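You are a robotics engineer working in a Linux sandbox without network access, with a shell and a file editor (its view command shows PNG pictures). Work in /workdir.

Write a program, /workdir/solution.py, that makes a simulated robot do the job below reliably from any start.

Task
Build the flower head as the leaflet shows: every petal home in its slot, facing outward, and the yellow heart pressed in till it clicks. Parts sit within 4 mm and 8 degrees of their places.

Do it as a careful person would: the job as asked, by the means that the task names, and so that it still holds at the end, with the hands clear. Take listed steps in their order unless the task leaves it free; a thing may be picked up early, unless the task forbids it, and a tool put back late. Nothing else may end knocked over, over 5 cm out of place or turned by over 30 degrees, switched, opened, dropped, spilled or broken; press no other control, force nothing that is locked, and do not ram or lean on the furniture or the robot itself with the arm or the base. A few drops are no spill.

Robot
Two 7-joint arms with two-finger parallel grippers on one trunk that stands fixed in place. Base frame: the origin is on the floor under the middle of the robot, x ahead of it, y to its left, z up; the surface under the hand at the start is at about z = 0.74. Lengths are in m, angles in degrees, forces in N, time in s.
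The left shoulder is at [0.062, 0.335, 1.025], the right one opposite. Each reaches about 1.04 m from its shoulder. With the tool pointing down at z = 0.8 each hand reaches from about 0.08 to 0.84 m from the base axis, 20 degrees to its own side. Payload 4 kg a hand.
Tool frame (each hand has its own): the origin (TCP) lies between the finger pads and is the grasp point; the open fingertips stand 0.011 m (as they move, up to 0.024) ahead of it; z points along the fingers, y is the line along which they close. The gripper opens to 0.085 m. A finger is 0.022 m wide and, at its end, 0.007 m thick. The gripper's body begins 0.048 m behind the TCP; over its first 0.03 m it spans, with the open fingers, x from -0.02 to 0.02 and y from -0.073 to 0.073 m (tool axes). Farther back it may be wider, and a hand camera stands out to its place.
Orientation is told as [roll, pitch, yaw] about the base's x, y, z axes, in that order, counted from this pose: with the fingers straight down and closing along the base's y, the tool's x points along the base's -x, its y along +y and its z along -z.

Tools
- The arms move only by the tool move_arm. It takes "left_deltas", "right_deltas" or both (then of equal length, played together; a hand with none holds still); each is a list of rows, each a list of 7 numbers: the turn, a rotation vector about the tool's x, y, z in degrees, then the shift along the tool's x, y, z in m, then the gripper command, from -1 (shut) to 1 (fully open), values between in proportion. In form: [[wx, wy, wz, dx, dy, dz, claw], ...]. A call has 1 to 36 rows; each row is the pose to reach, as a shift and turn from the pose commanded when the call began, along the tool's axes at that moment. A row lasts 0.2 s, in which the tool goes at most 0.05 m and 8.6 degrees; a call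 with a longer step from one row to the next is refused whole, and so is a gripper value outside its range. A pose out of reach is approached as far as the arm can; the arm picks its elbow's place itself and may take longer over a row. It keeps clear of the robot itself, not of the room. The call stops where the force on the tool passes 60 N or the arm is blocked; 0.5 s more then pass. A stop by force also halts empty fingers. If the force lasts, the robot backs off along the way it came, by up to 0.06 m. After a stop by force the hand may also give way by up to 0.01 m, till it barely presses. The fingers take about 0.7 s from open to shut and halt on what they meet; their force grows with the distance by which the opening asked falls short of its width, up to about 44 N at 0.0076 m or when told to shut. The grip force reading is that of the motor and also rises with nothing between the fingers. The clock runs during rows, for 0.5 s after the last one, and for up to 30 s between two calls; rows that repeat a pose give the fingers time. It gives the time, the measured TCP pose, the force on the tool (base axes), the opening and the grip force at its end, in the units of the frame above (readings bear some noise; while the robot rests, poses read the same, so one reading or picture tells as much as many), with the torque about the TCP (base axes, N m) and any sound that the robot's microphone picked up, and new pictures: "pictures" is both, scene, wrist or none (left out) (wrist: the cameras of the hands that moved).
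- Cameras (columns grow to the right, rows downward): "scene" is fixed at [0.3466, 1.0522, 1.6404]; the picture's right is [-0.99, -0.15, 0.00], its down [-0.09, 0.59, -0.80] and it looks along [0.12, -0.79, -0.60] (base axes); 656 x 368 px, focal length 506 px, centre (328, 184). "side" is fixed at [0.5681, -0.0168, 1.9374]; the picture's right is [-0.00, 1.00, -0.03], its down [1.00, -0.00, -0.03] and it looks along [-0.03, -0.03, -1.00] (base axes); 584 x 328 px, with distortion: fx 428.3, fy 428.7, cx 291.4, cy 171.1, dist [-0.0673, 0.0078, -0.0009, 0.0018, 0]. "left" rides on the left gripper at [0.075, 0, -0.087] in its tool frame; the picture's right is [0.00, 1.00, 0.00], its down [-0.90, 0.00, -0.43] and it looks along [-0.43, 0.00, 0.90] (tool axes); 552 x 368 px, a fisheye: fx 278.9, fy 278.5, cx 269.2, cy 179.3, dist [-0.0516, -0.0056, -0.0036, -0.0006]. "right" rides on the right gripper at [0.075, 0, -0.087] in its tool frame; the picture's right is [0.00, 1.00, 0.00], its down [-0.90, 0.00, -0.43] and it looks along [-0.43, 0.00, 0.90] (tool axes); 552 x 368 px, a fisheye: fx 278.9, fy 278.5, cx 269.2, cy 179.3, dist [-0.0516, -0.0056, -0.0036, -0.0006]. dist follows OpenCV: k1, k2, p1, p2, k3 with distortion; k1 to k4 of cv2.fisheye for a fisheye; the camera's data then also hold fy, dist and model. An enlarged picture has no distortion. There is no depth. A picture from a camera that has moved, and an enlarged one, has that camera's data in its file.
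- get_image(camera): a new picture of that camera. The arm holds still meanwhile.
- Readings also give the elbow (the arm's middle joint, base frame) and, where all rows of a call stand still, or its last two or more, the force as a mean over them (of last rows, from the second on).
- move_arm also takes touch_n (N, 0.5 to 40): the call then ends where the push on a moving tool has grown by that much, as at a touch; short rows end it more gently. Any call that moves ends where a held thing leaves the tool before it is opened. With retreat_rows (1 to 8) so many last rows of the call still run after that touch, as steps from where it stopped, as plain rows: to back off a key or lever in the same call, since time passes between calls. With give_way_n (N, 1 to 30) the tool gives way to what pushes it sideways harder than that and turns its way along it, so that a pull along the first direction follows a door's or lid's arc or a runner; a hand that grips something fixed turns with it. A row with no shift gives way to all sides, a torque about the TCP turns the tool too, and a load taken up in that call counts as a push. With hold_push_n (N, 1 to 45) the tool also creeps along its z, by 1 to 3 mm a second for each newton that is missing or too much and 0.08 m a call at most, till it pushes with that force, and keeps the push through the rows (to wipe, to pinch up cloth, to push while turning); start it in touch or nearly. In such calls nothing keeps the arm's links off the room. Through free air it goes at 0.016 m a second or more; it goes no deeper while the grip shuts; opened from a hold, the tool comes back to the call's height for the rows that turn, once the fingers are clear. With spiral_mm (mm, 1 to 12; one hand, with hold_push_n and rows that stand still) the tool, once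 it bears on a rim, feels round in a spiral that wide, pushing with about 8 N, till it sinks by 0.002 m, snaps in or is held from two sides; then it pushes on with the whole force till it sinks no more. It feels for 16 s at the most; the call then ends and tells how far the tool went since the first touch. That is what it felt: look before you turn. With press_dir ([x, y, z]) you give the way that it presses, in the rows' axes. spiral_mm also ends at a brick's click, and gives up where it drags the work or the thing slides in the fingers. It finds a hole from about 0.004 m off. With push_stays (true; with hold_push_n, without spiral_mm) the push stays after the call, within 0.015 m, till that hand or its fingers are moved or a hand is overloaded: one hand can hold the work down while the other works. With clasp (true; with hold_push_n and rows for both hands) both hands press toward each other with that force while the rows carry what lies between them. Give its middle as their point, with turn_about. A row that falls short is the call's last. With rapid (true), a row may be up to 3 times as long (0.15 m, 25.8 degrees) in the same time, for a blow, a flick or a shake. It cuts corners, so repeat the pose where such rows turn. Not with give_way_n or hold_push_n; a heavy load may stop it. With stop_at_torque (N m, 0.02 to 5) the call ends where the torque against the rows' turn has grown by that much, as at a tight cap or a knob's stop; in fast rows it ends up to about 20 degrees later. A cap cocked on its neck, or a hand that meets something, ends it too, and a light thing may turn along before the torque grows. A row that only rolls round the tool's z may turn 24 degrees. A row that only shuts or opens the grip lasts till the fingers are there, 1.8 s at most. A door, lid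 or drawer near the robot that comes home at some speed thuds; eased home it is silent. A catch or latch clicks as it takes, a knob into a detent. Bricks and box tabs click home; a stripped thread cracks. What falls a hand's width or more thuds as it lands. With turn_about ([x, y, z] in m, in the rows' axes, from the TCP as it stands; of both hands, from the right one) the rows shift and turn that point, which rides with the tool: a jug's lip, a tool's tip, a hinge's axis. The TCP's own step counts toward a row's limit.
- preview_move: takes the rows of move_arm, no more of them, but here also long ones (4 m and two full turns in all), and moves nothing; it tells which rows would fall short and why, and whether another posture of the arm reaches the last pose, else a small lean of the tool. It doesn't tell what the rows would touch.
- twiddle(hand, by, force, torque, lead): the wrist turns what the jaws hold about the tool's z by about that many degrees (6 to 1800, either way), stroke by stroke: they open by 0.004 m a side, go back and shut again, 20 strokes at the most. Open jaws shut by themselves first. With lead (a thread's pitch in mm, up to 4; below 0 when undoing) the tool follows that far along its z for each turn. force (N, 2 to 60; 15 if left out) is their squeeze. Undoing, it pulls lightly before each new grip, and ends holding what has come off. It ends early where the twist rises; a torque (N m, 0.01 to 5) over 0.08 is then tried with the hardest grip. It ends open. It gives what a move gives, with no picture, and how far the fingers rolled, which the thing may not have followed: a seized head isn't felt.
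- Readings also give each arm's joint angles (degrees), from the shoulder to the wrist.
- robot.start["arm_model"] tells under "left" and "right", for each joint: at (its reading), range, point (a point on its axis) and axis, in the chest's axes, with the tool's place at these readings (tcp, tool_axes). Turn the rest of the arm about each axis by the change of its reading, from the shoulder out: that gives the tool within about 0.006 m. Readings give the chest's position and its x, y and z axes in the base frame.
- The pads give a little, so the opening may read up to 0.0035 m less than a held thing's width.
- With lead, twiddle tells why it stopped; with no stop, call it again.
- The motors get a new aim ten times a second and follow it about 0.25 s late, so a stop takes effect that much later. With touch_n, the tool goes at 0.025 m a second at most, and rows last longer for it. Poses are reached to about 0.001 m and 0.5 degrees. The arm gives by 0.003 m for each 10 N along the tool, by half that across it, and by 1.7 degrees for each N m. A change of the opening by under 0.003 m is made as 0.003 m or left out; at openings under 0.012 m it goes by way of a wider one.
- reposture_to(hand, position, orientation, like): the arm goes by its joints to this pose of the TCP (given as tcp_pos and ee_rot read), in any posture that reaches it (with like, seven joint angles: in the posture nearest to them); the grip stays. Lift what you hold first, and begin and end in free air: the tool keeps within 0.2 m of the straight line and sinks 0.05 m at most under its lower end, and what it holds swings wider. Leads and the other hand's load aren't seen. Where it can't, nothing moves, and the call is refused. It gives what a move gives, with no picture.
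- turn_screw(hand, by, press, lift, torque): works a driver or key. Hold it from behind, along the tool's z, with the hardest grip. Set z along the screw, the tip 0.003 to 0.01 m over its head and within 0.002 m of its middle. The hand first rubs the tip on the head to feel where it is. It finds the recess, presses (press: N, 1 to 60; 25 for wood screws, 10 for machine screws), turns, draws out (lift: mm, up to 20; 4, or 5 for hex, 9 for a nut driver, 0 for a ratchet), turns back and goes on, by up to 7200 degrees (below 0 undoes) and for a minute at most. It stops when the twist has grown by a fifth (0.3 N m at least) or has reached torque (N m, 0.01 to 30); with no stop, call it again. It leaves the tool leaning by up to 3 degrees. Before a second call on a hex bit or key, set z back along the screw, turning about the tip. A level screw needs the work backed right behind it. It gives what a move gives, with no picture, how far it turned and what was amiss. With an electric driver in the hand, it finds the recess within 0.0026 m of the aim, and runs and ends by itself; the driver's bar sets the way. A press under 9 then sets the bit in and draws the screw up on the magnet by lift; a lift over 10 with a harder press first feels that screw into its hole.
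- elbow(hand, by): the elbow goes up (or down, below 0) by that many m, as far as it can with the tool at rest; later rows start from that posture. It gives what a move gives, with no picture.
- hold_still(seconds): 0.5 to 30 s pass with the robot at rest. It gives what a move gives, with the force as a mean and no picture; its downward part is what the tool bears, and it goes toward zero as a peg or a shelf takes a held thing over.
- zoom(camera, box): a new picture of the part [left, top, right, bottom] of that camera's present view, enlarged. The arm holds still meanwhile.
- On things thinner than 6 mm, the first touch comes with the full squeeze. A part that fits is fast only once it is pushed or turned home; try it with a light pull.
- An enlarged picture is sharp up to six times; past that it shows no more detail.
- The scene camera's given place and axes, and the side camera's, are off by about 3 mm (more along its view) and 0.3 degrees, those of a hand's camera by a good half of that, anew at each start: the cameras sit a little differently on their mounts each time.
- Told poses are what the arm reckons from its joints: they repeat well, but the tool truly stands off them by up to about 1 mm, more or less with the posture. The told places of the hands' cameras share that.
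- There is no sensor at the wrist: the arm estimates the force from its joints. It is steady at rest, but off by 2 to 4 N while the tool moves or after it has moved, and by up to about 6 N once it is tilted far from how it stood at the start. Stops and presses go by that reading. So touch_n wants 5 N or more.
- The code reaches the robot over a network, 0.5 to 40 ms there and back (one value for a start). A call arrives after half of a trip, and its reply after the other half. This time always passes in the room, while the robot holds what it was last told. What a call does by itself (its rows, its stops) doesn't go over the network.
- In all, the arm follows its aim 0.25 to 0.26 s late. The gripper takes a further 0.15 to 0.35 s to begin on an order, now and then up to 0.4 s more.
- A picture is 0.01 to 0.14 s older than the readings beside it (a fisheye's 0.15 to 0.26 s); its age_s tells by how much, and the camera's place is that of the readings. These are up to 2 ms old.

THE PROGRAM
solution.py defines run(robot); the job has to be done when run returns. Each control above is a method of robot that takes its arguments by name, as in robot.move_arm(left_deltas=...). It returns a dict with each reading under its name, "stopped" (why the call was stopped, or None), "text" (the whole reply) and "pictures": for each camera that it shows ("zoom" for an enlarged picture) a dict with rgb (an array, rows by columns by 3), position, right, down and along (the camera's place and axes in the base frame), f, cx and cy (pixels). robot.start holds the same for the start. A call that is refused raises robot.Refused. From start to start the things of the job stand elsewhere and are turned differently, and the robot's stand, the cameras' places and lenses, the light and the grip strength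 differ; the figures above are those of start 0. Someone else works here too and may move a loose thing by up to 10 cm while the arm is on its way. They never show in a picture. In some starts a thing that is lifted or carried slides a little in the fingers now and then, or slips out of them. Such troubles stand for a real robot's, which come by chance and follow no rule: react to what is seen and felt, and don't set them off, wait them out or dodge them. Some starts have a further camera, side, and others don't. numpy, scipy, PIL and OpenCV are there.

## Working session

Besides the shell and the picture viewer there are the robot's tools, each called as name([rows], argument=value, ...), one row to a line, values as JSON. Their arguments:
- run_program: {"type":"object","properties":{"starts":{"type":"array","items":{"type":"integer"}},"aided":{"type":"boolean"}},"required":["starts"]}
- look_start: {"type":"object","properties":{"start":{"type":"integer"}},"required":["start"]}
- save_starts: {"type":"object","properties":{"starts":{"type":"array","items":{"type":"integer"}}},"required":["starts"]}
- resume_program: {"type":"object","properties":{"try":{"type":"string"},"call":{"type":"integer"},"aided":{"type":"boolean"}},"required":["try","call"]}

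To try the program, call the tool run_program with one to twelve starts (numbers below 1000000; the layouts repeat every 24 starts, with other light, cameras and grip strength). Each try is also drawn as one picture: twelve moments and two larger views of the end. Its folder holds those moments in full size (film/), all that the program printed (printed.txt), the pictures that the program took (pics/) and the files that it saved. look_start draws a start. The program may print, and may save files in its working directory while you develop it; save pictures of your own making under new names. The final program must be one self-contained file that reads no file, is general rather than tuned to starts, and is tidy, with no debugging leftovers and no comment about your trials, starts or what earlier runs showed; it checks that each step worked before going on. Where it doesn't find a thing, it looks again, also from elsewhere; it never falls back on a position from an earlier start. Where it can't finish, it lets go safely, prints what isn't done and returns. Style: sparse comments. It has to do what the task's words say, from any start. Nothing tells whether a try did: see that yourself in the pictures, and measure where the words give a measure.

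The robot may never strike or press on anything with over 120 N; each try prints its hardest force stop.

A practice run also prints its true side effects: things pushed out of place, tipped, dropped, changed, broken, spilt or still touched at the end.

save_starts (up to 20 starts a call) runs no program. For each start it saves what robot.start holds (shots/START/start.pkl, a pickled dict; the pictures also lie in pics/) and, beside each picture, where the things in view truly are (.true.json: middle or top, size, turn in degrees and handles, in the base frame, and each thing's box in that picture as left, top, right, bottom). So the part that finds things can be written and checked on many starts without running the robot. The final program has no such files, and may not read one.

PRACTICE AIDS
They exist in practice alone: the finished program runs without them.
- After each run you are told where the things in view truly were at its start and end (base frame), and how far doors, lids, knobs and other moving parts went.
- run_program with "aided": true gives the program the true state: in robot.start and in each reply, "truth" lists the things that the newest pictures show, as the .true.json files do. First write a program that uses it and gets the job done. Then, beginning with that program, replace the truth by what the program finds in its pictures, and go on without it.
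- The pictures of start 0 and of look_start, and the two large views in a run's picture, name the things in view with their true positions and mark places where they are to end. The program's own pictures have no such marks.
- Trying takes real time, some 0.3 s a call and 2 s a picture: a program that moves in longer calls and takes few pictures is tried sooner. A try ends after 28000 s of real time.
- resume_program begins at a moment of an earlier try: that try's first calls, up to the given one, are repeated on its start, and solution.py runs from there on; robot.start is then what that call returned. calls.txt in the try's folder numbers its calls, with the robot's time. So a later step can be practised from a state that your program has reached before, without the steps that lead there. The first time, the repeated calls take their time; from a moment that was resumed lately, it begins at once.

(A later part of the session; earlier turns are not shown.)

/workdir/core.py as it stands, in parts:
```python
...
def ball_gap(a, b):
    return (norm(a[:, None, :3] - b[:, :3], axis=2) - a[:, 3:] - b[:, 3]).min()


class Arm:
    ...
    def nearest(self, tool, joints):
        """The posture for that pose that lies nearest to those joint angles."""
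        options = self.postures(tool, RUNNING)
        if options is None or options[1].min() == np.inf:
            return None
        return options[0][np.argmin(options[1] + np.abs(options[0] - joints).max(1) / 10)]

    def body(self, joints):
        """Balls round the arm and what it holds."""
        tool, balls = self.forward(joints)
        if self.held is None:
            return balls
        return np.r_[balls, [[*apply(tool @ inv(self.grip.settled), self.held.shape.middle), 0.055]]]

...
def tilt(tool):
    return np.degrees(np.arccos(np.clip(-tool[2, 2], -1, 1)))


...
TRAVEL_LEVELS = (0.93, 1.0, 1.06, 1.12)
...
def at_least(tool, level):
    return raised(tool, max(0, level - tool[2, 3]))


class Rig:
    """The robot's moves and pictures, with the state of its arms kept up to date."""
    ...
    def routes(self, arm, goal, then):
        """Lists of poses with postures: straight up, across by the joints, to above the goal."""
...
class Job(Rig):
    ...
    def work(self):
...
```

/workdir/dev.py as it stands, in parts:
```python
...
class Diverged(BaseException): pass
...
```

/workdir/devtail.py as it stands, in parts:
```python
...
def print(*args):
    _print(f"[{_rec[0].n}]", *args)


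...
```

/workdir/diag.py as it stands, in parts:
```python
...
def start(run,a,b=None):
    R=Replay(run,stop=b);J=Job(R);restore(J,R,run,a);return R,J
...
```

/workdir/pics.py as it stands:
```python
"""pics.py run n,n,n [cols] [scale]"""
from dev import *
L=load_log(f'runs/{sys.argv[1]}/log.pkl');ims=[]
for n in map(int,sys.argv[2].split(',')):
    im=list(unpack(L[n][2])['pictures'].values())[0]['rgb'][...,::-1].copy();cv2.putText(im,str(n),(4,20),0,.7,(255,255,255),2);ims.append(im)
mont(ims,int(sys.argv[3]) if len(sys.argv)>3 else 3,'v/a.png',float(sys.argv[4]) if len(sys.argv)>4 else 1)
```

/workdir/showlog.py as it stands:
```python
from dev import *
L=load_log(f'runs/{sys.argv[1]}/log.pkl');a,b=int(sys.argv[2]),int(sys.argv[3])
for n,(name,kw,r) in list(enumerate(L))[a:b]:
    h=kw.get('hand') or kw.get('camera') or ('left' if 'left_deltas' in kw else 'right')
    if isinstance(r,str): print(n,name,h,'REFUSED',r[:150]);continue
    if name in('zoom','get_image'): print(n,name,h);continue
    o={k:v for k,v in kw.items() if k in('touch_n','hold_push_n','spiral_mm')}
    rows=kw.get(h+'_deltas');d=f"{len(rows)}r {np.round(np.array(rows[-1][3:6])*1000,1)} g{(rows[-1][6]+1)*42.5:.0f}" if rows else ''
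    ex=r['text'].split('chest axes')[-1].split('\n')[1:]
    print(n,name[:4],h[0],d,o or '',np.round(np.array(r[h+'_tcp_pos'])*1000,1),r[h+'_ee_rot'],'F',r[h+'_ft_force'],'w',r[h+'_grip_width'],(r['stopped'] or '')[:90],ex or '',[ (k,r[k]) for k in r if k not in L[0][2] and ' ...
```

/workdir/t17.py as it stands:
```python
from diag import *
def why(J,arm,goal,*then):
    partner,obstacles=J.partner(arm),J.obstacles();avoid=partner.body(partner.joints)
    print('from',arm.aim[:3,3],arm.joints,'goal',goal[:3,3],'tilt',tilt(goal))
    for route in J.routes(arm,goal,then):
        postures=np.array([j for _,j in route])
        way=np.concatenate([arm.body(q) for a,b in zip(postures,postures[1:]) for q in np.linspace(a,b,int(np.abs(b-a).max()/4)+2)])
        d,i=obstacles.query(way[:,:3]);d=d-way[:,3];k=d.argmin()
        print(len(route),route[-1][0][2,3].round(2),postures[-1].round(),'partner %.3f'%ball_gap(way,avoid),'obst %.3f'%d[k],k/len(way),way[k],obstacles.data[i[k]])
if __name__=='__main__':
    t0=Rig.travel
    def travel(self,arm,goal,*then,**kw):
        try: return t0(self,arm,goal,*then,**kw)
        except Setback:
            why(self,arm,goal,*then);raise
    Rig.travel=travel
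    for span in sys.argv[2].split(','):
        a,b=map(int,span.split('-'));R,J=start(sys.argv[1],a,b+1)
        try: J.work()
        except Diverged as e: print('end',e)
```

run_program(starts=[4,6,7,9])

```text
start 4: the program ran to its end; ended at 2425 s after 1092 calls; force stops 0; side effects: none; picture: runs/015_start4/film.png
truly, at the start (base frame, m): flower hub middle [0.466, -0.062, 0.792], turned -131.0 degrees; large flower petal middle [0.481, 0.363, 0.758], turned -103.0 degrees; large flower petal middle [0.61, 0.331, 0.774], turned -90.0 degrees; large flower petal middle [0.723, 0.331, 0.774], turned -90.0 degrees; large flower petal middle [0.497, 0.237, 0.774], turned -90.0 degrees; large flower petal middle [0.61, 0.237, 0.774], turned -90.0 degrees; large flower petal middle [0.872, 0.264, 0.744], turned 57.0 degrees; large flower petal middle [0.723, 0.143, 0.774], turned -90.0 degrees; medium flower petal middle [0.635, -0.26, 0.783], turned -90.0 degrees; medium flower petal middle [0.635, -0.349, 0.783], turned -90.0 degrees; medium flower petal middle [0.635, -0.438, 0.783], turned -90.0 degrees; medium flower petal middle [0.735, -0.26, 0.783], turned -90.0 degrees; medium flower petal middle [0.735, -0.349, 0.783], turned -90.0 degrees; medium flower petal middle [0.735, -0.438, 0.783], turned -90.0 degrees; small flower petal middle [0.567, -0.279, 0.751], turned -26.0 degrees; small flower petal middle [0.634, -0.14, 0.751], turned 64.0 degrees
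truly, at the end (base frame, m): flower hub middle [0.457, -0.077, 0.792], turned -136.0 degrees; large flower petal middle [0.54, -0.026, 0.833], turned 32.0 degrees; large flower petal middle [0.36, -0.087, 0.833], turned -174.0 degrees; large flower petal middle [0.405, -0.158, 0.833], turned -123.0 degrees; large flower petal middle [0.469, 0.02, 0.833], turned 83.0 degrees; large flower petal middle [0.389, -0.007, 0.833], turned 134.0 degrees; large flower petal middle [0.488, -0.169, 0.833], turned -71.0 degrees; large flower petal middle [0.548, -0.11, 0.833], turned -20.0 degrees; medium flower petal middle [0.475, -0.148, 0.849], turned -76.0 degrees; medium flower petal middle [0.404, -0.128, 0.849], turned -136.0 degrees; medium flower petal middle [0.528, -0.096, 0.849], turned -16.0 degrees; medium flower petal middle [0.386, -0.057, 0.849], turned 164.0 degrees; medium flower petal middle [0.438, -0.006, 0.849], turned 104.0 degrees; medium flower petal middle [0.509, -0.025, 0.849], turned 44.0 degrees; small flower petal middle [0.415, -0.097, 0.861], turned -154.0 degrees; small flower petal middle [0.478, -0.036, 0.861], turned 62.0 degrees
.3, 1.5) 0.93 133 [ 0.9  0.2  1.  -0.2  0.6  0. ]
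[728] in [0.  0.1 5.9] press [ 0.2  0.  -0.3] 
[732]     (2, 0) 1 0.99 [-4.4  1.7  0.6 -0.   3.7  0.6]
[741] PICK right small petal False rims -45 28 52 [ 0.  0. -3.] 26.0 False
[748] Setback: the small petal isn't where it was.
[789] found Counter({3: 1, 2: 1}) [(3, [581.0, 71.0, 769.0]), (2, [538.0, 152.0, 776.0])]
[789] PICK right small petal False rims -45 4 46 [0.  0.  7.5] 22.3 False
[818] laid [ 1.9  5.8  0.5  3.7 -2.1 -1.3]
[818] PICK right small petal False block 10 0 52 [6.  0.  4.5] 4.7 True
[835] hover (0.3, 1.5) 0.96 91 [ 1.5  0.  -0.2  0.2 -0.1  0.9]
[840] in [0.1 0.1 6.9] press [ 0.3  0.2 -0.6] 
[844]     (2, 3) 1 0.98 [-1.6 -1.5  1.   0.3  3.8  0.5]
[853] PICK right heart False head 20 15 61 [ 0.   0.  -1.5] 4.4 True
[872] hover (0.3, 1.5) 0.57 171 None
[878] hover (0.3, 1.5) 0.57 144 None
[884] hover (0.3, 1.5) 0.44 165 [-1.9 -0.2 -2.   0.3  3.7  0.1]
[889] spiral [-0.9 -7.   5.1] [ 2.1 -1.1  0.9] stopped in row 3 (right hand): it sank and bears again, or is held from two sides; the commanded pose is now the measured one
[890] in [ 0.5 -1.  12. ] press [-0.1 -6.4  4.5] 
[895] hover (0.3, 1.5) 0.43 166 [-3.  -0.4  3.4  0.5  3.2 -0.1]
[897] NEAR FAILED
[900] spiral [ 0.3 -2.7 13.1] [1.4 1.7 5.4] None
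[900] in [-0.  -0.3 14.5] press [ 0.3 -2.7 13.1] 
[901] Setback: the right hand didn't arrive: out of reach.
[907] hover (0.3, 1.5) 0.44 170 [-4.4 -0.  -0.6 -0.2  8.3 -0.1]
[924] laid [ 2.  -6.2  7.8 -7.9  0.2  1.3]
[964] found Counter({3: 1}) [(3, [469.0, -454.0, 770.0])]
[964] PICK right heart False head 20 0 62 [ 0.   0.  -1.5] 4.3 True
[974] Setback: the right hand didn't arrive: stopped in row 6 (right hand): the held thing left the tool; the commanded pose is now the measured one.
[975] Setback: a part slipped out of the fingers.
[1016] found Counter({3: 1}) [(3, [482.0, -466.0, 770.0])]
[1016] PICK right heart False head 75 0 6 [ 0.  0. -3.] 6.5 False
[1044] laid [ 0.6 -0.   0.4 -0.1  0.1  0. ]
[1044] PICK right heart False head 20 4 61 [ 0.   0.  -1.5] 7.0 True
[1061] hover (0.3, 1.5) 0.89 167 [ 0.9  1.5 -0.4  2.3 -0.8  0.1]
[1066] in [1.4 0.7 5.5] press [ 0.4  0.3 -0. ] snap
[1070]     (3, 0) 1 0.72 [  0.7   0.    0.5  -2.9   0.1 173.2]
[1079]     (3, 0) 3 0.54 [-3.5 -0.2  0.9  0.1  6.5 -0.8]
[1088]     (3, 0) 3 0.7 [   0.3    0.     0.7    1.6    0.3 -161.6]
[1088]     (3, 0) 3 0.7 [   0.3    0.     0.7    1.6    0.3 -161.6]
[1088] The flower head is built.
cpu 354 calls 1092 refused 2

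start 6: the program ran to its end; ended at 862 s after 432 calls; force stops 0; side effects: none; picture: runs/015_start6/film.png
truly, at the start (base frame, m): flower hub middle [0.483, 0.104, 0.792], turned -134.0 degrees; large flower petal middle [0.397, 0.481, 0.774], turned -90.0 degrees; large flower petal middle [0.51, 0.481, 0.774], turned -90.0 degrees; large flower petal middle [0.623, 0.481, 0.774], turned -90.0 degrees; large flower petal middle [0.397, 0.387, 0.774], turned -90.0 degrees; large flower petal middle [0.51, 0.387, 0.774], turned -90.0 degrees; large flower petal middle [0.623, 0.387, 0.774], turned -90.0 degrees; large flower petal middle [0.785, 0.373, 0.744], turned -3.0 degrees; medium flower petal middle [0.535, -0.11, 0.783], turned -90.0 degrees; medium flower petal middle [0.535, -0.199, 0.783], turned -90.0 degrees; medium flower petal middle [0.535, -0.288, 0.783], turned -90.0 degrees; medium flower petal middle [0.753, -0.255, 0.742], turned -97.0 degrees; medium flower petal middle [0.635, -0.199, 0.783], turned -90.0 degrees; medium flower petal middle [0.635, -0.288, 0.783], turned -90.0 degrees; small flower petal middle [0.448, -0.112, 0.79], turned -90.0 degrees; small flower petal middle [0.33, -0.319, 0.747], turned -101.0 degrees
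truly, at the end (base frame, m): flower hub middle [0.483, 0.104, 0.792], turned -134.0 degrees; large flower petal middle [0.517, 0.013, 0.833], turned -70.0 degrees; large flower petal middle [0.433, 0.021, 0.833], turned -121.0 degrees; large flower petal middle [0.575, 0.073, 0.833], turned -18.0 degrees; large flower petal middle [0.565, 0.157, 0.833], turned 33.0 degrees; large flower petal middle [0.387, 0.092, 0.833], turned -173.0 degrees; large flower petal middle [0.413, 0.171, 0.833], turned 136.0 degrees; large flower petal middle [0.492, 0.201, 0.833], turned 85.0 degrees; medium flower petal middle [0.554, 0.086, 0.849], turned -14.0 degrees; medium flower petal middle [0.503, 0.033, 0.849], turned -74.0 degrees; medium flower petal middle [0.432, 0.051, 0.849], turned -134.0 degrees; medium flower petal middle [0.754, -0.255, 0.742], turned -98.0 degrees; medium flower petal middle [0.412, 0.122, 0.849], turned 166.0 degrees; medium flower petal middle [0.463, 0.175, 0.849], turned 106.0 degrees; small flower petal middle [0.448, -0.112, 0.79], turned -90.0 degrees; small flower petal middle [0.33, -0.319, 0.747], turned -101.0 degrees

[138] in [0.4 0.2 5. ] press [0.3 0.1 0. ] 
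[142] PICK left large petal True block -10 0 11 [7.5 0.  1.5] 1.5 True
[161] hover (0.3, 0.4) 0.93 101 [-0.9  0.   1.6 -0.1  0.6  0.4]
[166] in [0.1 0.3 5.2] press [-0.3  0.5  0. ] 
[170] PICK left large petal True block -10 0 12 [7.5 0.  1.5] 2.5 True
[187] hover (0.3, 0.4) 0.92 79 [-1.   0.   1.5 -0.4 -0.3 -0.2]
[192] in [0.3 0.  4.9] press [ 0.1  0.1 -0.1] 
[196] PICK left large petal True block -10 0 11 [7.5 0.  1.5] 1.5 True
[213] hover (0.3, 0.4) 0.98 90 [ 0.   0.1  1.8 -0.2  0.2  0.4]
[218] in [-0.3  0.1  5. ] press [-0.4  0.1 -0.4] 
[222] PICK left large petal True block -10 0 12 [6.  0.  1.5] 2.5 True
[239] hover (0.3, 0.4) 0.96 101 [-0.7 -0.   1.3 -0.5  1.2 -0.3]
[244] in [0.  0.2 5.1] press [ 0.2  0.2 -0.3] 
[248] PICK left large petal True block -10 0 12 [7.5 0.  1.5] 1.7 True
[265] hover (0.3, 0.4) 0.99 99 [ 0.3  0.   1.3 -0.1  0.5  0.1]
[270] in [ 0.5 -0.2  4.2] press [ 0.5 -0.5 -0.3] 
[283] PICK right medium petal True block -10 0 12 [7.5 0.  1.5] 2.1 True
[302] hover (0.3, 0.4) 0.89 124 [-0.8 -0.  -0.4  0.6  0.4  0.3]
[307] in [-0.3  0.5  4.7] press [0.1 0.5 0.3] 
[311] PICK right medium petal True block -10 0 12 [7.5 0.  1.5] 2.1 True
[326] hover (0.3, 0.4) 0.98 59 [-1.2 -0.   0.6  0.2  1.2 -0. ]
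[331] in [0.1 0.6 5.9] press [0.  0.7 0.4] 
[335] PICK right medium petal True block -10 0 12 [7.5 0.  1.5] 2.1 True
[352] hover (0.3, 0.4) 0.95 85 [-0.4  0.  -0.5  0.2  0.4 -0.2]
[357] in [0.1 0.  4.6] press [0.2 0.4 0. ] 
[361] PICK right medium petal True block -10 0 12 [7.5 0.  1.5] 2.1 True
[378] hover (0.3, 0.4) 0.95 108 [-0.7  0.1  0.7 -0.2  0.9 -0.2]
[383] in [0.4 0.7 5.2] press [-0.2  1.   0.1] 
[387] PICK right medium petal True block -10 0 12 [7.5 0.  1.5] 2.4 True
[404] hover (0.3, 0.4) 0.95 128 [-1.3  0.  -0.3  0.3  1.  -0.2]
[409] in [-0.   0.5  4.5] press [ 0.1  0.2 -0.3] 
[413] PICK right medium petal False block 30 0 17 [7.5 0.  7.5] 7.4 False
[425] Setback: no way for the right hand.
[425] Setback: no way for the right hand.
[425] Setback: no way for the right hand.
[425] Setback: no way for the right hand.
[425] Setback: no way for the right hand.
[425] Setback: no way for the right hand.
[425] Setback: no way for the right hand.
[425] Setback: no way for the right hand.
[425] Setback: no way for the right hand.
[425] Not finished: the medium petal can't be put anywhere. Seats still empty: {'large petal': 0, 'medium petal': 1, 'small petal': 5, 'heart': 1}.
cpu 93 calls 432 refused 1

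start 7: the program ran to its end; ended at 1765 s after 796 calls; force stops 0; side effects: none; picture: runs/015_start7/film.png
truly, at the start (base frame, m): flower hub middle [0.584, 0.031, 0.792], turned 29.0 degrees; large flower petal middle [0.419, 0.408, 0.75], turned -97.0 degrees; large flower petal middle [0.56, 0.381, 0.774], turned -90.0 degrees; large flower petal middle [0.673, 0.381, 0.774], turned -90.0 degrees; large flower petal middle [0.447, 0.287, 0.774], turned -90.0 degrees; large flower petal middle [0.56, 0.287, 0.774], turned -90.0 degrees; large flower petal middle [0.673, 0.287, 0.774], turned -90.0 degrees; large flower petal middle [0.673, 0.193, 0.774], turned -90.0 degrees; medium flower petal middle [0.585, -0.21, 0.783], turned -90.0 degrees; medium flower petal middle [0.585, -0.299, 0.783], turned -90.0 degrees; medium flower petal middle [0.585, -0.388, 0.783], turned -90.0 degrees; medium flower petal middle [0.685, -0.21, 0.783], turned -90.0 degrees; medium flower petal middle [0.685, -0.299, 0.783], turned -90.0 degrees; medium flower petal middle [0.685, -0.388, 0.783], turned -90.0 degrees; small flower petal middle [0.397, -0.185, 0.749], turned -80.0 degrees; small flower petal middle [0.532, -0.171, 0.759], turned -4.0 degrees
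truly, at the end (base frame, m): flower hub middle [0.577, 0.031, 0.792], turned 30.0 degrees; large flower petal middle [0.542, -0.06, 0.833], turned -112.0 degrees; large flower petal middle [0.649, 0.096, 0.833], turned 43.0 degrees; large flower petal middle [0.626, -0.054, 0.833], turned -60.0 degrees; large flower petal middle [0.57, 0.127, 0.833], turned 94.0 degrees; large flower petal middle [0.497, 0.085, 0.833], turned 145.0 degrees; large flower petal middle [0.485, 0.002, 0.833], turned -163.0 degrees; large flower petal middle [0.673, 0.016, 0.833], turned -9.0 degrees; medium flower petal middle [0.577, -0.043, 0.849], turned -90.0 degrees; medium flower petal middle [0.514, -0.006, 0.849], turned -150.0 degrees; medium flower petal middle [0.514, 0.067, 0.849], turned 150.0 degrees; medium flower petal middle [0.641, -0.006, 0.849], turned -30.0 degrees; medium flower petal middle [0.577, 0.104, 0.849], turned 90.0 degrees; medium flower petal middle [0.641, 0.067, 0.849], turned 30.0 degrees; small flower petal middle [0.6, -0.01, 0.861], turned -60.0 degrees; small flower petal middle [0.546, -0.004, 0.861], turned -132.0 degrees
 1.3  0.   1.2 -0.   0.5  0.1]
[462] in [ 0.5 -0.4  4.9] press [ 0.3 -0.7 -0.2] 
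[466] PICK right small petal False block 0 0 62 [7.5 0.  4.5] 2.2 True
[484] hover (0.3, 0.4) 1.0 60 [ 0.5 -0.   1.1 -0.2 -0.1 -0.1]
[489] in [ 0.4 -0.   4.9] press [ 0.4 -0.  -0.3] 
[493] PICK right small petal False block 90 0 14 [0. 0. 3.] 6.2 False
[523] laid [ 1.   0.2 -0.3  0.9 -2.2  0.1]
[523] PICK left small petal False block 10 0 52 [6.  0.  4.5] 3.9 True
[542] hover (0.3, 0.4) 1.0 88 [0.5 0.  0.1 0.1 0.1 0.4]
[547] in [0.7 0.4 5.5] press [ 0.8  0.6 -0.1] 
[551]     (2, 3) 1 0.97 [-1.   1.7  0.8 -0.2  4.   0.6]
[551] PICK left small petal False block 75 0 28 [1.5 0.  1.5] 7.1 False
[582] laid [ 1.   0.6 -0.8  0.3 -2.3  0.3]
[582] PICK left small petal False block 10 0 52 [6.  0.  4.5] 4.0 True
[599] hover (0.3, 1.5) 0.93 96 [-0.2 -0.  -1.1  0.1  0.3  0.3]
[604] in [0.4 0.2 5.7] press [ 0.2  0.3 -0.8] 
[608]     (2, 0) 1 0.98 [-4.2 -1.7  0.6 -0.1  3.9 -0.2]
[619] PICK left small petal False block 10 28 53 [ 6.   0.  -1.5] 11.4 True
[636] hover (0.3, 1.5) 0.57 37 None
[642] hover (0.3, 1.5) 0.57 54 None
[648] hover (0.3, 1.5) 0.45 36 [  8.2   0.1  -3.6   0.1 -20.4  -0. ]
[653] spiral [ 2.  -6.1  4.6] [1.2 0.6 2.6] stopped in row 3 (left hand): it sank and bears again, or is held from two sides; the commanded pose is now the measured one
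[654] in [ 0.5 -0.6 12.8] press [ 2.  -5.9  4.2] 
[661] hover (0.3, 1.5) 0.69 79 [-3.6 -0.1  1.7  1.4 33.3 -0.9]
[666] spiral [-1.  -6.8 10.6] [1.  1.  2.7] stopped in row 3 (left hand): it sank and bears again, or is held from two sides; the commanded pose is now the measured one
[667] in [-0.   0.1 17.5] press [-0.9 -6.6 10.4] 
[674] hover (0.3, 1.5) 0.8 43 [-3.3  0.  -2.9 -0.1 16.7 -0.2]
[691] laid [-1.5  0.6 -5.6 -1.2 -2.3  1.1]
[691] PICK left small petal False block 10 0 52 [6.  0.  4.5] 6.5 True
[708] hover (0.3, 1.5) 1.0 28 [ 2.5  0.  -1.4  0.  -1.4 -0. ]
[712] in [ 0.4 -0.5 14.6] press [ 0.4 -0.5 14.6] 
[719] hover (0.3, 1.5) 0.96 25 [-0.1  0.   1.6  0.   0.8  0.1]
[724] in [1.  1.2 6.2] press [ 0.6  1.3 -0.2] 
[728]     (2, 2) 1 0.96 [-3.2  2.4  0.9 -0.1  3.9  0.8]
[748] PICK left heart False head 20 0 58 [ 0.   0.  -1.5] 1.7 True
[765] hover (0.3, 1.5) 0.95 179 [ 2.  -0.3 -0.7 -0.5 -0.4 -0. ]
[770] in [-0.1 -0.   5.1] press [ 0.1 -0.9 -0.4] snap
[774]     (3, 0) 1 0.78 [  0.9  -0.8   0.2  -2.7   1.  131.6]
[785]     (3, 0) 3 0.72 [  3.5  -0.7   0.4  -9.4   0.1 177.2]
[794] The flower head is built.
cpu 143 calls 796 refused 0

start 9: the program ran to its end; ended at 1618 s after 759 calls; force stops 0; side effects: none; picture: runs/015_start9/film.png
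truly, at the start (base frame, m): flower hub middle [0.455, 0.149, 0.792], turned -99.0 degrees; large flower petal middle [0.347, 0.481, 0.774], turned -90.0 degrees; large flower petal middle [0.46, 0.481, 0.774], turned -90.0 degrees; large flower petal middle [0.573, 0.481, 0.774], turned -90.0 degrees; large flower petal middle [0.347, 0.387, 0.774], turned -90.0 degrees; large flower petal middle [0.46, 0.387, 0.774], turned -90.0 degrees; large flower petal middle [0.769, 0.386, 0.744], turned -60.0 degrees; large flower petal middle [0.573, 0.293, 0.774], turned -90.0 degrees; medium flower petal middle [0.485, -0.111, 0.783], turned -90.0 degrees; medium flower petal middle [0.485, -0.2, 0.783], turned -90.0 degrees; medium flower petal middle [0.485, -0.289, 0.783], turned -90.0 degrees; medium flower petal middle [0.585, -0.111, 0.783], turned -90.0 degrees; medium flower petal middle [0.585, -0.2, 0.783], turned -90.0 degrees; medium flower petal middle [0.655, -0.293, 0.742], turned 87.0 degrees; small flower petal middle [0.281, 0.171, 0.747], turned 123.0 degrees; small flower petal middle [0.319, -0.358, 0.747], turned -99.0 degrees
truly, at the end (base frame, m): flower hub middle [0.452, 0.15, 0.792], turned -99.0 degrees; large flower petal middle [0.545, 0.177, 0.833], turned 17.0 degrees; large flower petal middle [0.404, 0.234, 0.833], turned 119.0 degrees; large flower petal middle [0.356, 0.165, 0.833], turned 171.0 degrees; large flower petal middle [0.488, 0.24, 0.833], turned 68.0 degrees; large flower petal middle [0.458, 0.053, 0.833], turned -86.0 degrees; large flower petal middle [0.38, 0.084, 0.833], turned -138.0 degrees; large flower petal middle [0.531, 0.094, 0.833], turned -35.0 degrees; medium flower petal middle [0.44, 0.077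, 0.849], turned -99.0 degrees; medium flower petal middle [0.509, 0.103, 0.849], turned -39.0 degrees; medium flower petal middle [0.383, 0.124, 0.849], turned -159.0 degrees; medium flower petal middle [0.463, 0.222, 0.849], turned 81.0 degrees; medium flower petal middle [0.394, 0.196, 0.849], turned 141.0 degrees; medium flower petal middle [0.52, 0.176, 0.849], turned 21.0 degrees; small flower petal middle [0.493, 0.171, 0.861], turned 27.0 degrees; small flower petal middle [0.485, 0.117, 0.861], turned -45.0 degrees
.2] press [0.4 0.5 0.3] 
[385] PICK right medium petal True block -10 0 12 [7.5 0.  1.5] 2.1 True
[402] hover (0.3, 0.4) 0.89 76 [-0.7  0.  -0.3 -0.4  0.3 -0.2]
[407] in [0.4 0.  4.8] press [ 0.4  0.1 -0.4] 
[411] PICK right medium petal True block -10 0 12 [7.5 0.  1.5] 2.2 True
[428] hover (0.3, 0.4) 0.88 123 [0.1 0.  0.9 0.  0.2 0.5]
[433] in [-0.5  0.3  5. ] press [-0.6  0.1 -0.1] 
[437] PICK left medium petal True block 0 0 2 [7.5 0.  0. ] 2.4 True
[456] hover (0.3, 0.4) 0.97 63 [ 0.9 -0.  -0.6  0.3  0.4 -0.1]
[461] in [0.8 1.  5.5] press [ 0.8  1.1 -0.6] 
[465] PICK right medium petal True block -10 0 12 [7.5 0.  1.5] 2.4 True
[484] hover (0.3, 0.4) 0.95 153 [ 0.8 -0.1  1.5 -0.4  0.7  0.2]
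[489] in [0.  0.4 5.2] press [0.1 0.4 0.2] 
[493] PICK left medium petal False block -10 28 57 [7.5 0.  0. ] 10.5 True
[512] hover (0.3, 0.4) 0.83 87 [ 0.  -0.  -0.9  1.3 -5.6  0.3]
[517] in [-0.3 -1.   6.1] press [-0.4 -0.8  1.5] 
[530] PICK right small petal False block 10 0 57 [6.  0.  1.5] 3.5 True
[549] hover (0.3, 0.4) 0.91 57 [ 0.4  0.  -0.8  0.2  0.1 -0. ]
[554] in [-0.  -0.5  5. ] press [ 0.1 -0.3 -1. ] 
[558] PICK left small petal False block 0 0 62 [7.5 0.  4.5] 2.5 True
[580] hover (0.3, 0.4) 0.92 37 [-0.  -0.  -2.2 -0.1 -0.7 -0.2]
[585] in [0.7 0.8 4.8] press [ 0.5  0.7 -0.9] 
[589] PICK left small petal False block 10 0 52 [6.  0.  4.5] 3.9 True
[607] hover (0.3, 0.4) 0.9 110 [ 1.4  0.  -0.4  0.5  0.1  1.6]
[612] in [-0.3 -0.3  7.4] press [-0.6 -0.  -0.6] 
[616]     (2, 1) 1 1.0 [-1.5  2.1  1.7  2.1  3.8  0.4]
[625] PICK left small petal False block 10 0 52 [6.  0.  4.5] 4.9 True
[645] hover (0.3, 1.5) 1.0 79 [ 0.3 -0.  -0.4  0.3  0.2  0.5]
[650] in [ 0.3 -0.4  7.5] press [ 0.5 -0.5  0. ] 
[654]     (2, 3) 1 0.99 [-4.5  3.2  1.1 -0.   3.8  0.4]
[663] PICK right small petal False block 10 8 59 [7.5 0.  3. ] 6.3 True
[682] hover (0.3, 1.5) 0.92 97 [ 1.2 -0.   0.8  0.5 -0.   1.3]
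[687] in [-0.1 -0.1  8.3] press [0.1 0.4 0.9] 
[691]     (2, 0) 1 0.56 [-2.6  2.2  5.2 -1.7 -3.3 -4.5]
[711] PICK right heart False head 20 0 61 [ 1.5  0.  -3. ] 2.3 True
[728] hover (0.3, 1.5) 0.93 177 [ 0.2  0.1  0.9 -0.7 -0.3 -0.1]
[733] in [-0.2 -0.   4.5] press [-0.3  1.8 -8.2] snap
[737]     (3, 0) 1 0.69 [-0.4 -1.   0.1 -0.7  1.  73. ]
[748]     (3, 0) 3 0.44 [   2.7    2.5    1.1    9.4    3.8 -136.4]
[757]     (3, 0) 3 0.77 [-0.8 -1.4  0.5 -1.2  1.8 69. ]
[757]     (3, 0) 3 0.77 [-0.8 -1.4  0.5 -1.2  1.8 69. ]
[757] The flower head is built.
cpu 118 calls 759 refused 1
```

```bash
cd /workdir; for s in 4 7 9; do echo == $s; grep -v -E "hover \(0.3, 0.4\) (0.9|1.0|0.8)|True block -10 0|in \[.*press \[[ -]*0\.[0-9 ]* [ -]*0\.[0-9 ]* [ -]*0\.[0-9 ]*\] $" runs/015_start$s/printed.txt | cut -c1-200 | head -32; done; python3 t17.py 015_start6 425-425 2>&1 | head -12;  python3 showlog.py 015_start6 413 433 | cut -c1-220; python3 showlog.py 015_start9 731 736 | cut -c1-220
```

```text
== 4
[60] found Counter({0: 7, 1: 6, 2: 5, 3: 1}) [(3, [558.0, 69.0, 770.0]), (0, [480.0, 355.0, 771.0]), (2, [428.0, -305.0, 757.0]), (0, [881.0, 277.0, 754.0]), (2, [585.0, -287.0, 759.0]), (2, [644.0, -
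[60] PICK left heart False head 75 0 4 [ 0.  0. -3.] 2.1 False
[88] laid [ 0.7  4.1  1.6 -3.4  0.4  0.5]
[88] PICK left large petal False block -10 0 22 [7.5 0.  1.5] 1.6 True
[214] PICK left large petal True block 0 0 2 [ 7.5  0.  -1.5] 2.4 True
[238] PICK left large petal False block 60 15 31 [0. 0. 3.] 7.3 False
[266] laid [-1.2  2.4 -0.9 -3.3 -0.3  6.5]
[266] PICK left large petal False block 30 0 1 [-4.5  0.   0. ] 2.5 True
[378] in [ 0.6 -0.4  5.8] press [0.5 0.2 1.5] 
[402] in [0.6 0.7 4.7] press [0.3 1.  0. ] 
[428] in [0.1 0.9 5.6] press [-0.3  1.  -0.2] 
[432] PICK right medium petal True block 0 0 2 [7.5 0.  0. ] 2.7 True
[467] PICK left small petal False block 0 4 61 [7.5 0.  4.5] 3.4 True
[495] hub again 15.2 3.2
[495] Setback: the hub has been moved.
[550] found Counter({2: 4, 3: 1}) [(3, [588.0, 90.0, 769.0]), (2, [585.0, -287.0, 759.0]), (2, [463.0, -314.0, 759.0]), (2, [430.0, -425.0, 752.0]), (2, [427.0, -305.0, 756.0])]
[550] PICK left small petal False block 0 0 66 [7.5 0.  4.5] 4.2 True
[580] PICK right small petal False block 75 8 16 [-7.5  0.   1.5] 10.6 False
[610] laid [ 1.1  1.1 -1.5  0.1 -2.1  0.6]
[610] PICK right small petal False block 10 0 52 [6.  0.  4.5] 4.0 True
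[632] in [-0.7  0.9  6.8] press [-0.8  1.1 -0.2] 
[636]     (2, 1) 1 0.99 [-1.1  3.5  1.   1.8  3.7  0.6]
[645] PICK left small petal False block 75 4 28 [-6.  0.  0.] 11.2 False
[660] Setback: a part slipped out of the fingers.
[700] found Counter({2: 2, 3: 1}) [(3, [581.0, 71.0, 770.0]), (2, [423.0, -305.0, 756.0]), (2, [495.0, 108.0, 776.0])]
[700] PICK right small petal False block 20 0 36 [6. 0. 0.] 5.6 True
[717] hover (0.3, 1.5) 0.57 80 None
[723] hover (0.3, 1.5) 0.93 133 [ 0.9  0.2  1.  -0.2  0.6  0. ]
[732]     (2, 0) 1 0.99 [-4.4  1.7  0.6 -0.   3.7  0.6]
[741] PICK right small petal False rims -45 28 52 [ 0.  0. -3.] 26.0 False
[748] Setback: the small petal isn't where it was.
[789] found Counter({3: 1, 2: 1}) [(3, [581.0, 71.0, 769.0]), (2, [538.0, 152.0, 776.0])]
== 7
[60] found Counter({0: 7, 1: 6, 2: 5, 3: 1}) [(3, [433.0, 71.0, 772.0]), (0, [411.0, 397.0, 763.0]), (2, [548.0, -171.0, 770.0]), (2, [439.0, -277.0, 761.0]), (2, [340.0, -416.0, 746.0]), (2, [383.0, 
[60] PICK right small petal False block 60 8 10 [0. 0. 0.] 12.7 False
[90] laid [ 0.4  0.4 -1.1 -0.2 -2.1  0.5]
[90] PICK left large petal False block 40 0 24 [-6.  0.  0.] 2.9 True
[214] PICK left large petal True block 0 0 2 [ 7.5  0.  -1.5] 2.2 True
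[240] PICK left large petal True block 0 0 3 [ 7.5  0.  -1.5] 2.3 True
[301] in [0.2 0.2 4.9] press [ 1.   0.3 -0.1] 
[355] PICK right medium petal True block 0 0 2 [7.5 0.  0. ] 2.4 True
[379] PICK right medium petal True block 0 0 2 [7.5 0.  0. ] 2.5 True
[405] PICK right medium petal True block 0 0 2 [7.5 0.  0. ] 4.5 True
[440]     (0, 3) 3 0.8 [ 0.4  0.1 -0.9  0.5  2.   0.2]
[440]     (0, 2) 3 0.68 [ 0.1  0.4 -0.6  1.2  2.   0.2]
[440] PICK right small petal False block 10 0 58 [6. 0. 3.] 3.1 True
[466] PICK right small petal False block 0 0 62 [7.5 0.  4.5] 2.2 True
[493] PICK right small petal False block 90 0 14 [0. 0. 3.] 6.2 False
[523] laid [ 1.   0.2 -0.3  0.9 -2.2  0.1]
[523] PICK left small petal False block 10 0 52 [6.  0.  4.5] 3.9 True
[551]     (2, 3) 1 0.97 [-1.   1.7  0.8 -0.2  4.   0.6]
[551] PICK left small petal False block 75 0 28 [1.5 0.  1.5] 7.1 False
[582] laid [ 1.   0.6 -0.8  0.3 -2.3  0.3]
[582] PICK left small petal False block 10 0 52 [6.  0.  4.5] 4.0 True
[599] hover (0.3, 1.5) 0.93 96 [-0.2 -0.  -1.1  0.1  0.3  0.3]
[608]     (2, 0) 1 0.98 [-4.2 -1.7  0.6 -0.1  3.9 -0.2]
[619] PICK left small petal False block 10 28 53 [ 6.   0.  -1.5] 11.4 True
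[636] hover (0.3, 1.5) 0.57 37 None
[642] hover (0.3, 1.5) 0.57 54 None
[648] hover (0.3, 1.5) 0.45 36 [  8.2   0.1  -3.6   0.1 -20.4  -0. ]
[653] spiral [ 2.  -6.1  4.6] [1.2 0.6 2.6] stopped in row 3 (left hand): it sank and bears again, or is held from two sides; the commanded pose is now the measured one
[654] in [ 0.5 -0.6 12.8] press [ 2.  -5.9  4.2] 
[661] hover (0.3, 1.5) 0.69 79 [-3.6 -0.1  1.7  1.4 33.3 -0.9]
[666] spiral [-1.  -6.8 10.6] [1.  1.  2.7] stopped in row 3 (left hand): it sank and bears again, or is held from two sides; the commanded pose is now the measured one
[667] in [-0.   0.1 17.5] press [-0.9 -6.6 10.4] 
== 9
[60] found Counter({0: 7, 1: 6, 2: 5, 3: 1}) [(3, [412.0, 245.0, 771.0]), (1, [659.0, -276.0, 753.0]), (0, [777.0, 374.0, 752.0]), (2, [251.0, -48.0, 753.0]), (2, [346.0, 50.0, 758.0]), (2, [371.0, -7
[60] PICK left heart False head 60 15 23 [ 7.5  0.  -3. ] 8.0 False
[88] laid [ 1.4  4.3  1.1  7.6  0.3 -1.2]
[88] PICK left small petal False block 75 0 13 [0.  0.  1.5] 5.5 False
[116] laid [ 3.2 -0.7  1.6 -0.2 -2.4  0.7]
[116] PICK left small petal False block 90 0 28 [0. 0. 3.] 6.7 False
[144] laid [ 1.5  1.5 -1.1  0.5 -2.3  0.4]
[144] PICK left small petal False block 75 0 8 [0.  0.  1.5] 6.6 False
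[172] laid [ 2.5  0.3  0.5 -0.  -2.3  0.6]
[172] PICK left large petal False block 40 0 8 [-6.   0.   1.5] 3.0 True
[224] PICK left large petal True block 0 0 1 [ 7.5  0.  -1.5] 2.2 True
[276] PICK left large petal True block 0 0 1 [ 7.5  0.  -1.5] 2.2 True
[300] PICK left large petal True block 0 0 2 [ 7.5  0.  -1.5] 2.2 True
[437] PICK left medium petal True block 0 0 2 [7.5 0.  0. ] 2.4 True
[461] in [0.8 1.  5.5] press [ 0.8  1.1 -0.6] 
[493] PICK left medium petal False block -10 28 57 [7.5 0.  0. ] 10.5 True
[517] in [-0.3 -1.   6.1] press [-0.4 -0.8  1.5] 
[530] PICK right small petal False block 10 0 57 [6.  0.  1.5] 3.5 True
[554] in [-0.  -0.5  5. ] press [ 0.1 -0.3 -1. ] 
[558] PICK left small petal False block 0 0 62 [7.5 0.  4.5] 2.5 True
[589] PICK left small petal False block 10 0 52 [6.  0.  4.5] 3.9 True
[616]     (2, 1) 1 1.0 [-1.5  2.1  1.7  2.1  3.8  0.4]
[625] PICK left small petal False block 10 0 52 [6.  0.  4.5] 4.9 True
[645] hover (0.3, 1.5) 1.0 79 [ 0.3 -0.  -0.4  0.3  0.2  0.5]
[654]     (2, 3) 1 0.99 [-4.5  3.2  1.1 -0.   3.8  0.4]
[663] PICK right small petal False block 10 8 59 [7.5 0.  3. ] 6.3 True
[682] hover (0.3, 1.5) 0.92 97 [ 1.2 -0.   0.8  0.5 -0.   1.3]
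[691]     (2, 0) 1 0.56 [-2.6  2.2  5.2 -1.7 -3.3 -4.5]
[711] PICK right heart False head 20 0 61 [ 1.5  0.  -3. ] 2.3 True
[728] hover (0.3, 1.5) 0.93 177 [ 0.2  0.1  0.9 -0.7 -0.3 -0.1]
[733] in [-0.2 -0.   4.5] press [-0.3  1.8 -8.2] snap
[737]     (3, 0) 1 0.69 [-0.4 -1.   0.1 -0.7  1.  73. ]
Traceback (most recent call last):
  File "/workdir/t17.py", line 19, in <module>
    try: J.work()
         ~~~~~~^^
  File "/workdir/core.py", line 1953, in work
    if not self.step():
           ~~~~~~~~~^^
  File "/workdir/core.py", line 1939, in step
    self.deliver(holder)
    ~~~~~~~~~~~~^^^^^^^^
  File "/workdir/core.py", line 1833, in deliver
    raise Stuck(f"the {NAMES[kind]} can't be put anywhere")
413 zoom right
414 repo r   [ 755.7 -241.1  929.8] [-0.6, 17.0, -97.7] F [-0.1, 1.0, 1.4] w 0.0851   
415 move r 3r [-14.7   0.6  47.8] g85  [ 755.7 -240.8  879.9] [-0.6, 17.0, -97.7] F [-0.1, 1.4, 1.5] w 0.0851   
416 move r 4r [-14.8   0.6  48. ] g85  [ 755.4 -241.   829.8] [-0.6, 17.0, -97.7] F [0.0, 0.3, 1.6] w 0.0851   
417 zoom right
418 move r 1r [ 0. -0.  0.] g29  [ 755.4 -241.   829.9] [-0.6, 17.0, -97.8] F [0.1, 0.3, 1.7] w 0.029   
419 move r 2r [ 0.8 -0.2 14.9] g29  [ 755.8 -235.8  816.1] [0.0, 16.9, -97.6] F [1.1, -0.1, 2.2] w 0.029   
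420 move r 9r [-0. -0. 40.] g29 {'touch_n': 9} [ 758.  -224.   777.2] [0.0, 16.9, -97.6] F [1.2, -1.5, 2.0] w 0.029   
421 move r 1r [-0. -0.  0.] g0  [ 758.  -224.   777.3] [0.0, 16.9, -97.6] F [1.3, -1.4, 2.2] w 0.0129   
422 move r 2r [ 2.3  0.  -7.7] g0  [ 757.4 -224.   785.4] [-0.1, 16.9, -97.6] F [1.7, 0.4, -0.2] w 0.0129   
423 move r 6r [ 27.4   0.3 -90.8] g0  [ 758.  -225.1  880.9] [0.0, 16.9, -97.6] F [0.8, 1.3, -0.4] w 0.0129   
424 repo l   [ 250.4  560.2 1080.3] [-0.2, -0.1, -139.9] F [0.2, 1.0, -0.4] w 0.0847   
425 move l 2r [0. 0. 0.] g85  [ 250.5  560.1 1080.5] [-0.2, 0.0, -139.8] F [0.1, 0.9, -0.5] w 0.0847   
426 move r 24r [-33.8  -0.4 111.8] g0 {'touch_n': 5} [ 758.1 -224.1  776.9] [0.0, 16.9, -97.6] F [0.4, 1.0, 2.8] w 0.0129 stopped in row 24 (right hand): the force on the tool changed by as much as was asked; the ["stopp
427 move r 1r [-0.  0.  0.] g18  [ 758.1 -224.1  776.7] [-0.1, 16.9, -97.6] F [0.6, 0.9, 2.0] w 0.0178   
428 move r 6r [ 17.4   0.  -87.4] g18  [ 756.5 -233.2  865.3] [0.0, 16.8, -97.6] F [0.5, 1.3, 0.6] w 0.0178   
429 move r 1r [0. 0. 0.] g85  [ 756.5 -233.1  865.4] [0.0, 16.8, -97.6] F [0.4, 1.4, 0.7] w 0.0851   
430 move r 2r [ 18.7   0.  -61.6] g85  [ 756.8 -233.6  930. ] [0.0, 16.8, -97.6] F [0.2, 0.6, 0.7] w 0.0851   
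431 repo r   [ 250.1 -560.  1079.9] [-0.2, -0.1, 140.3] F [0.9, 0.4, 1.3] w 0.0851   
432 move r 2r [0. 0. 0.] g85  [ 250.2 -560.1 1080.1] [-0.2, -0.1, 140.3] F [0.9, 0.5, 1.4] w 0.0851   
731 move r 1r [1.2 0.2 1.9] g0  [452.8 141.8 904.3] [1.2, -19.9, 98.8] F [0.1, 1.3, -0.1] w 0.0448   
732 move r 8r [ 4.7 -0.2 13.2] g0 {'touch_n': 7} [453.4 141.8 889.9] [1.2, -19.9, 98.8] F [0.3, 1.5, 0.4] w 0.0448   
733 move r 19r [12.7 -0.5 35.4] g0 {'touch_n': 32} [453.3 143.6 877.2] [0.0, -20.5, 99.2] F [-2.4, -0.1, 2.9] w 0.0448 stopped in row 19 (right hand): the force on the tool changed by as much as was asked; the ['heard: s
734 move r 1r [ 0.  0. -0.] g49  [453.7 142.2 876.3] [0.7, -19.8, 98.6] F [-1.3, 2.4, -0.3] w 0.0492   
735 move r 6r [-21.    0.  -86.2] g49  [456.4 132.9 963.8] [0.7, -19.8, 98.6] F [-0.3, 0.7, -2.2] w 0.0492   
```

```bash
cd /workdir && cat > t17.py <<'EOF'
from diag import *
def why(J,arm,goal,*then):
    partner,obstacles=J.partner(arm),J.obstacles();avoid=partner.body(partner.joints)
    print('from',arm.aim[:3,3],arm.joints,'goal',goal[:3,3],'tilt',tilt(goal),'up?',[arm.nearest(at_least(arm.aim,l),arm.joints) is not None for l in TRAVEL_LEVELS])
    for route in J.routes(arm,goal,then):
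        postures=np.array([j for _,j in route]);postures=np.r_[postures,[arm.nearest(goal,postures[-1])]]
        way=np.array([arm.body(q) for a,b in zip(postures,postures[1:]) for q in np.linspace(a,b,int(np.abs(b-a).max()/4)+2)])
        d,i=obstacles.query(way[...,:3]);d=d-way[...,3];need=np.clip(d[[0,-1 if then else 0]].min(0)-0.003,-0.01,0.012);k=np.unravel_index((d-need).argmin(),d.shape)
        print(len(route),route[0][0][2,3].round(2),route[-1][0][2,3].round(2),postures[-1].round(),'partner %.3f'%ball_gap(np.concatenate(way),avoid),'obst %.3f need %.3f'%(d[k],need[k[1]]),k[0],len(way),'ball',k[1],way[k],obstacles.data[i[k]])
if __name__=='__main__':
    t0=Rig.travel
    def travel(self,arm,goal,*then,**kw):
        try: return t0(self,arm,goal,*then,**kw)
        except Setback:
            why(self,arm,goal,*then);raise Diverged('shown')
    Rig.travel=travel
    for span in sys.argv[2].split(','):
        a,b=map(int,span.split('-'));R,J=start(sys.argv[1],a,b+1)
        try: J.work()
        except Diverged as e: print('end',e)
EOF
python3 t17.py 015_start6 423-426; python3 pics.py 015_start6 417 1; cp v/a.png v/b.png; HUB=1 python3 diag.py 015_start9 635-655 3
```

```text
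from [ 0.757 -0.224  0.88 ] [  0.7  63.   -2.1  34.3 -15.1  80.3  83.1] goal [0.352 0.304 0.869] tilt 12.999999999999996 up? [True, False, False, False]
2 0.93 0.93 [ 50.  58. -41.  58.  41.  64. 153.] partner 0.175 obst -0.008 need 0.012 12 24 ball 11 [0.577 0.124 0.927 0.05 ] [0.573 0.117 0.886]
2 0.88 1.0 [ 47.  60. -49.  58.  48.  66. 150.] partner 0.153 obst -0.004 need 0.012 3 26 ball 17 [ 0.74  -0.168  0.87   0.055] [ 0.782 -0.172  0.842]
2 0.88 1.06 [ 47.  60. -49.  58.  48.  66. 150.] partner 0.138 obst -0.002 need 0.012 3 30 ball 17 [ 0.742 -0.165  0.88   0.055] [ 0.787 -0.16   0.852]
2 0.88 0.87 [ 52.  56. -34.  58.  34.  61. 156.] partner 0.194 obst -0.052 need 0.012 13 22 ball 17 [0.591 0.173 0.854 0.055] [0.593 0.172 0.857]
4 0.93 0.93 [ 50.  58. -41.  58.  41.  64. 153.] partner 0.175 obst -0.072 need 0.012 107 125 ball 12 [0.404 0.065 0.88  0.075] [0.403 0.064 0.883]
4 0.88 1.0 [ 47.  60. -49.  58.  48.  66. 150.] partner 0.153 obst -0.051 need 0.012 103 126 ball 17 [0.461 0.019 0.884 0.055] [0.466 0.019 0.883]
4 0.88 1.06 [ 47.  60. -49.  58.  48.  66. 150.] partner 0.138 obst -0.031 need 0.012 3 132 ball 17 [ 0.709 -0.316  0.933  0.055] [ 0.71  -0.34   0.931]
4 0.88 0.87 [ 52.  56. -34.  58.  34.  61. 156.] partner 0.194 obst -0.052 need 0.012 115 126 ball 17 [0.464 0.211 0.857 0.055] [0.466 0.212 0.858]
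end shown
PICK left small petal False block 10 0 52 [6.  0.  4.5] 4.9 True
642 kind -1 views [642] sup 1.00 n 36 delta [-0.2 -0.3 -0.   0.  -0.  -0.1] sd [0.8 0.8 0.3 0.1 0.1 0.8]
645 kind -1 views [645] sup 1.00 n 19 delta [-0.7 -0.9  0.2  0.  -0.   0. ] sd [0.6 1.5 1.  0.  0.  0.3]
645 kind 2 views [642, 645] sup 1.00 n 79 delta [ 0.3 -0.  -0.4  0.3  0.2  0.5] sd [1.3 0.7 1.5 0.5 0.3 0.5]
hover (0.3, 1.5) 1.0 79 [ 0.3 -0.  -0.4  0.3  0.2  0.5]
647 kind -1 views [647] sup 1.00 n 64 delta [ 0.  -0.3  0.1 -0.   0.   0.1] sd [0.8 0.7 0.3 0.1 0.1 0.4]
in [ 0.26  -0.425  7.545] press [ 0.46  -0.525  0.045] 
654 kind 2 views [654] sup 0.99 n 127 delta [-4.5  3.2  1.1 -0.   3.8  0.4] sd [0.7 0.7 0.7 0.6 0.6 0.7]
    (2, 3) 1 0.99 [-4.5  3.2  1.1 -0.   3.8  0.4]
end end
```

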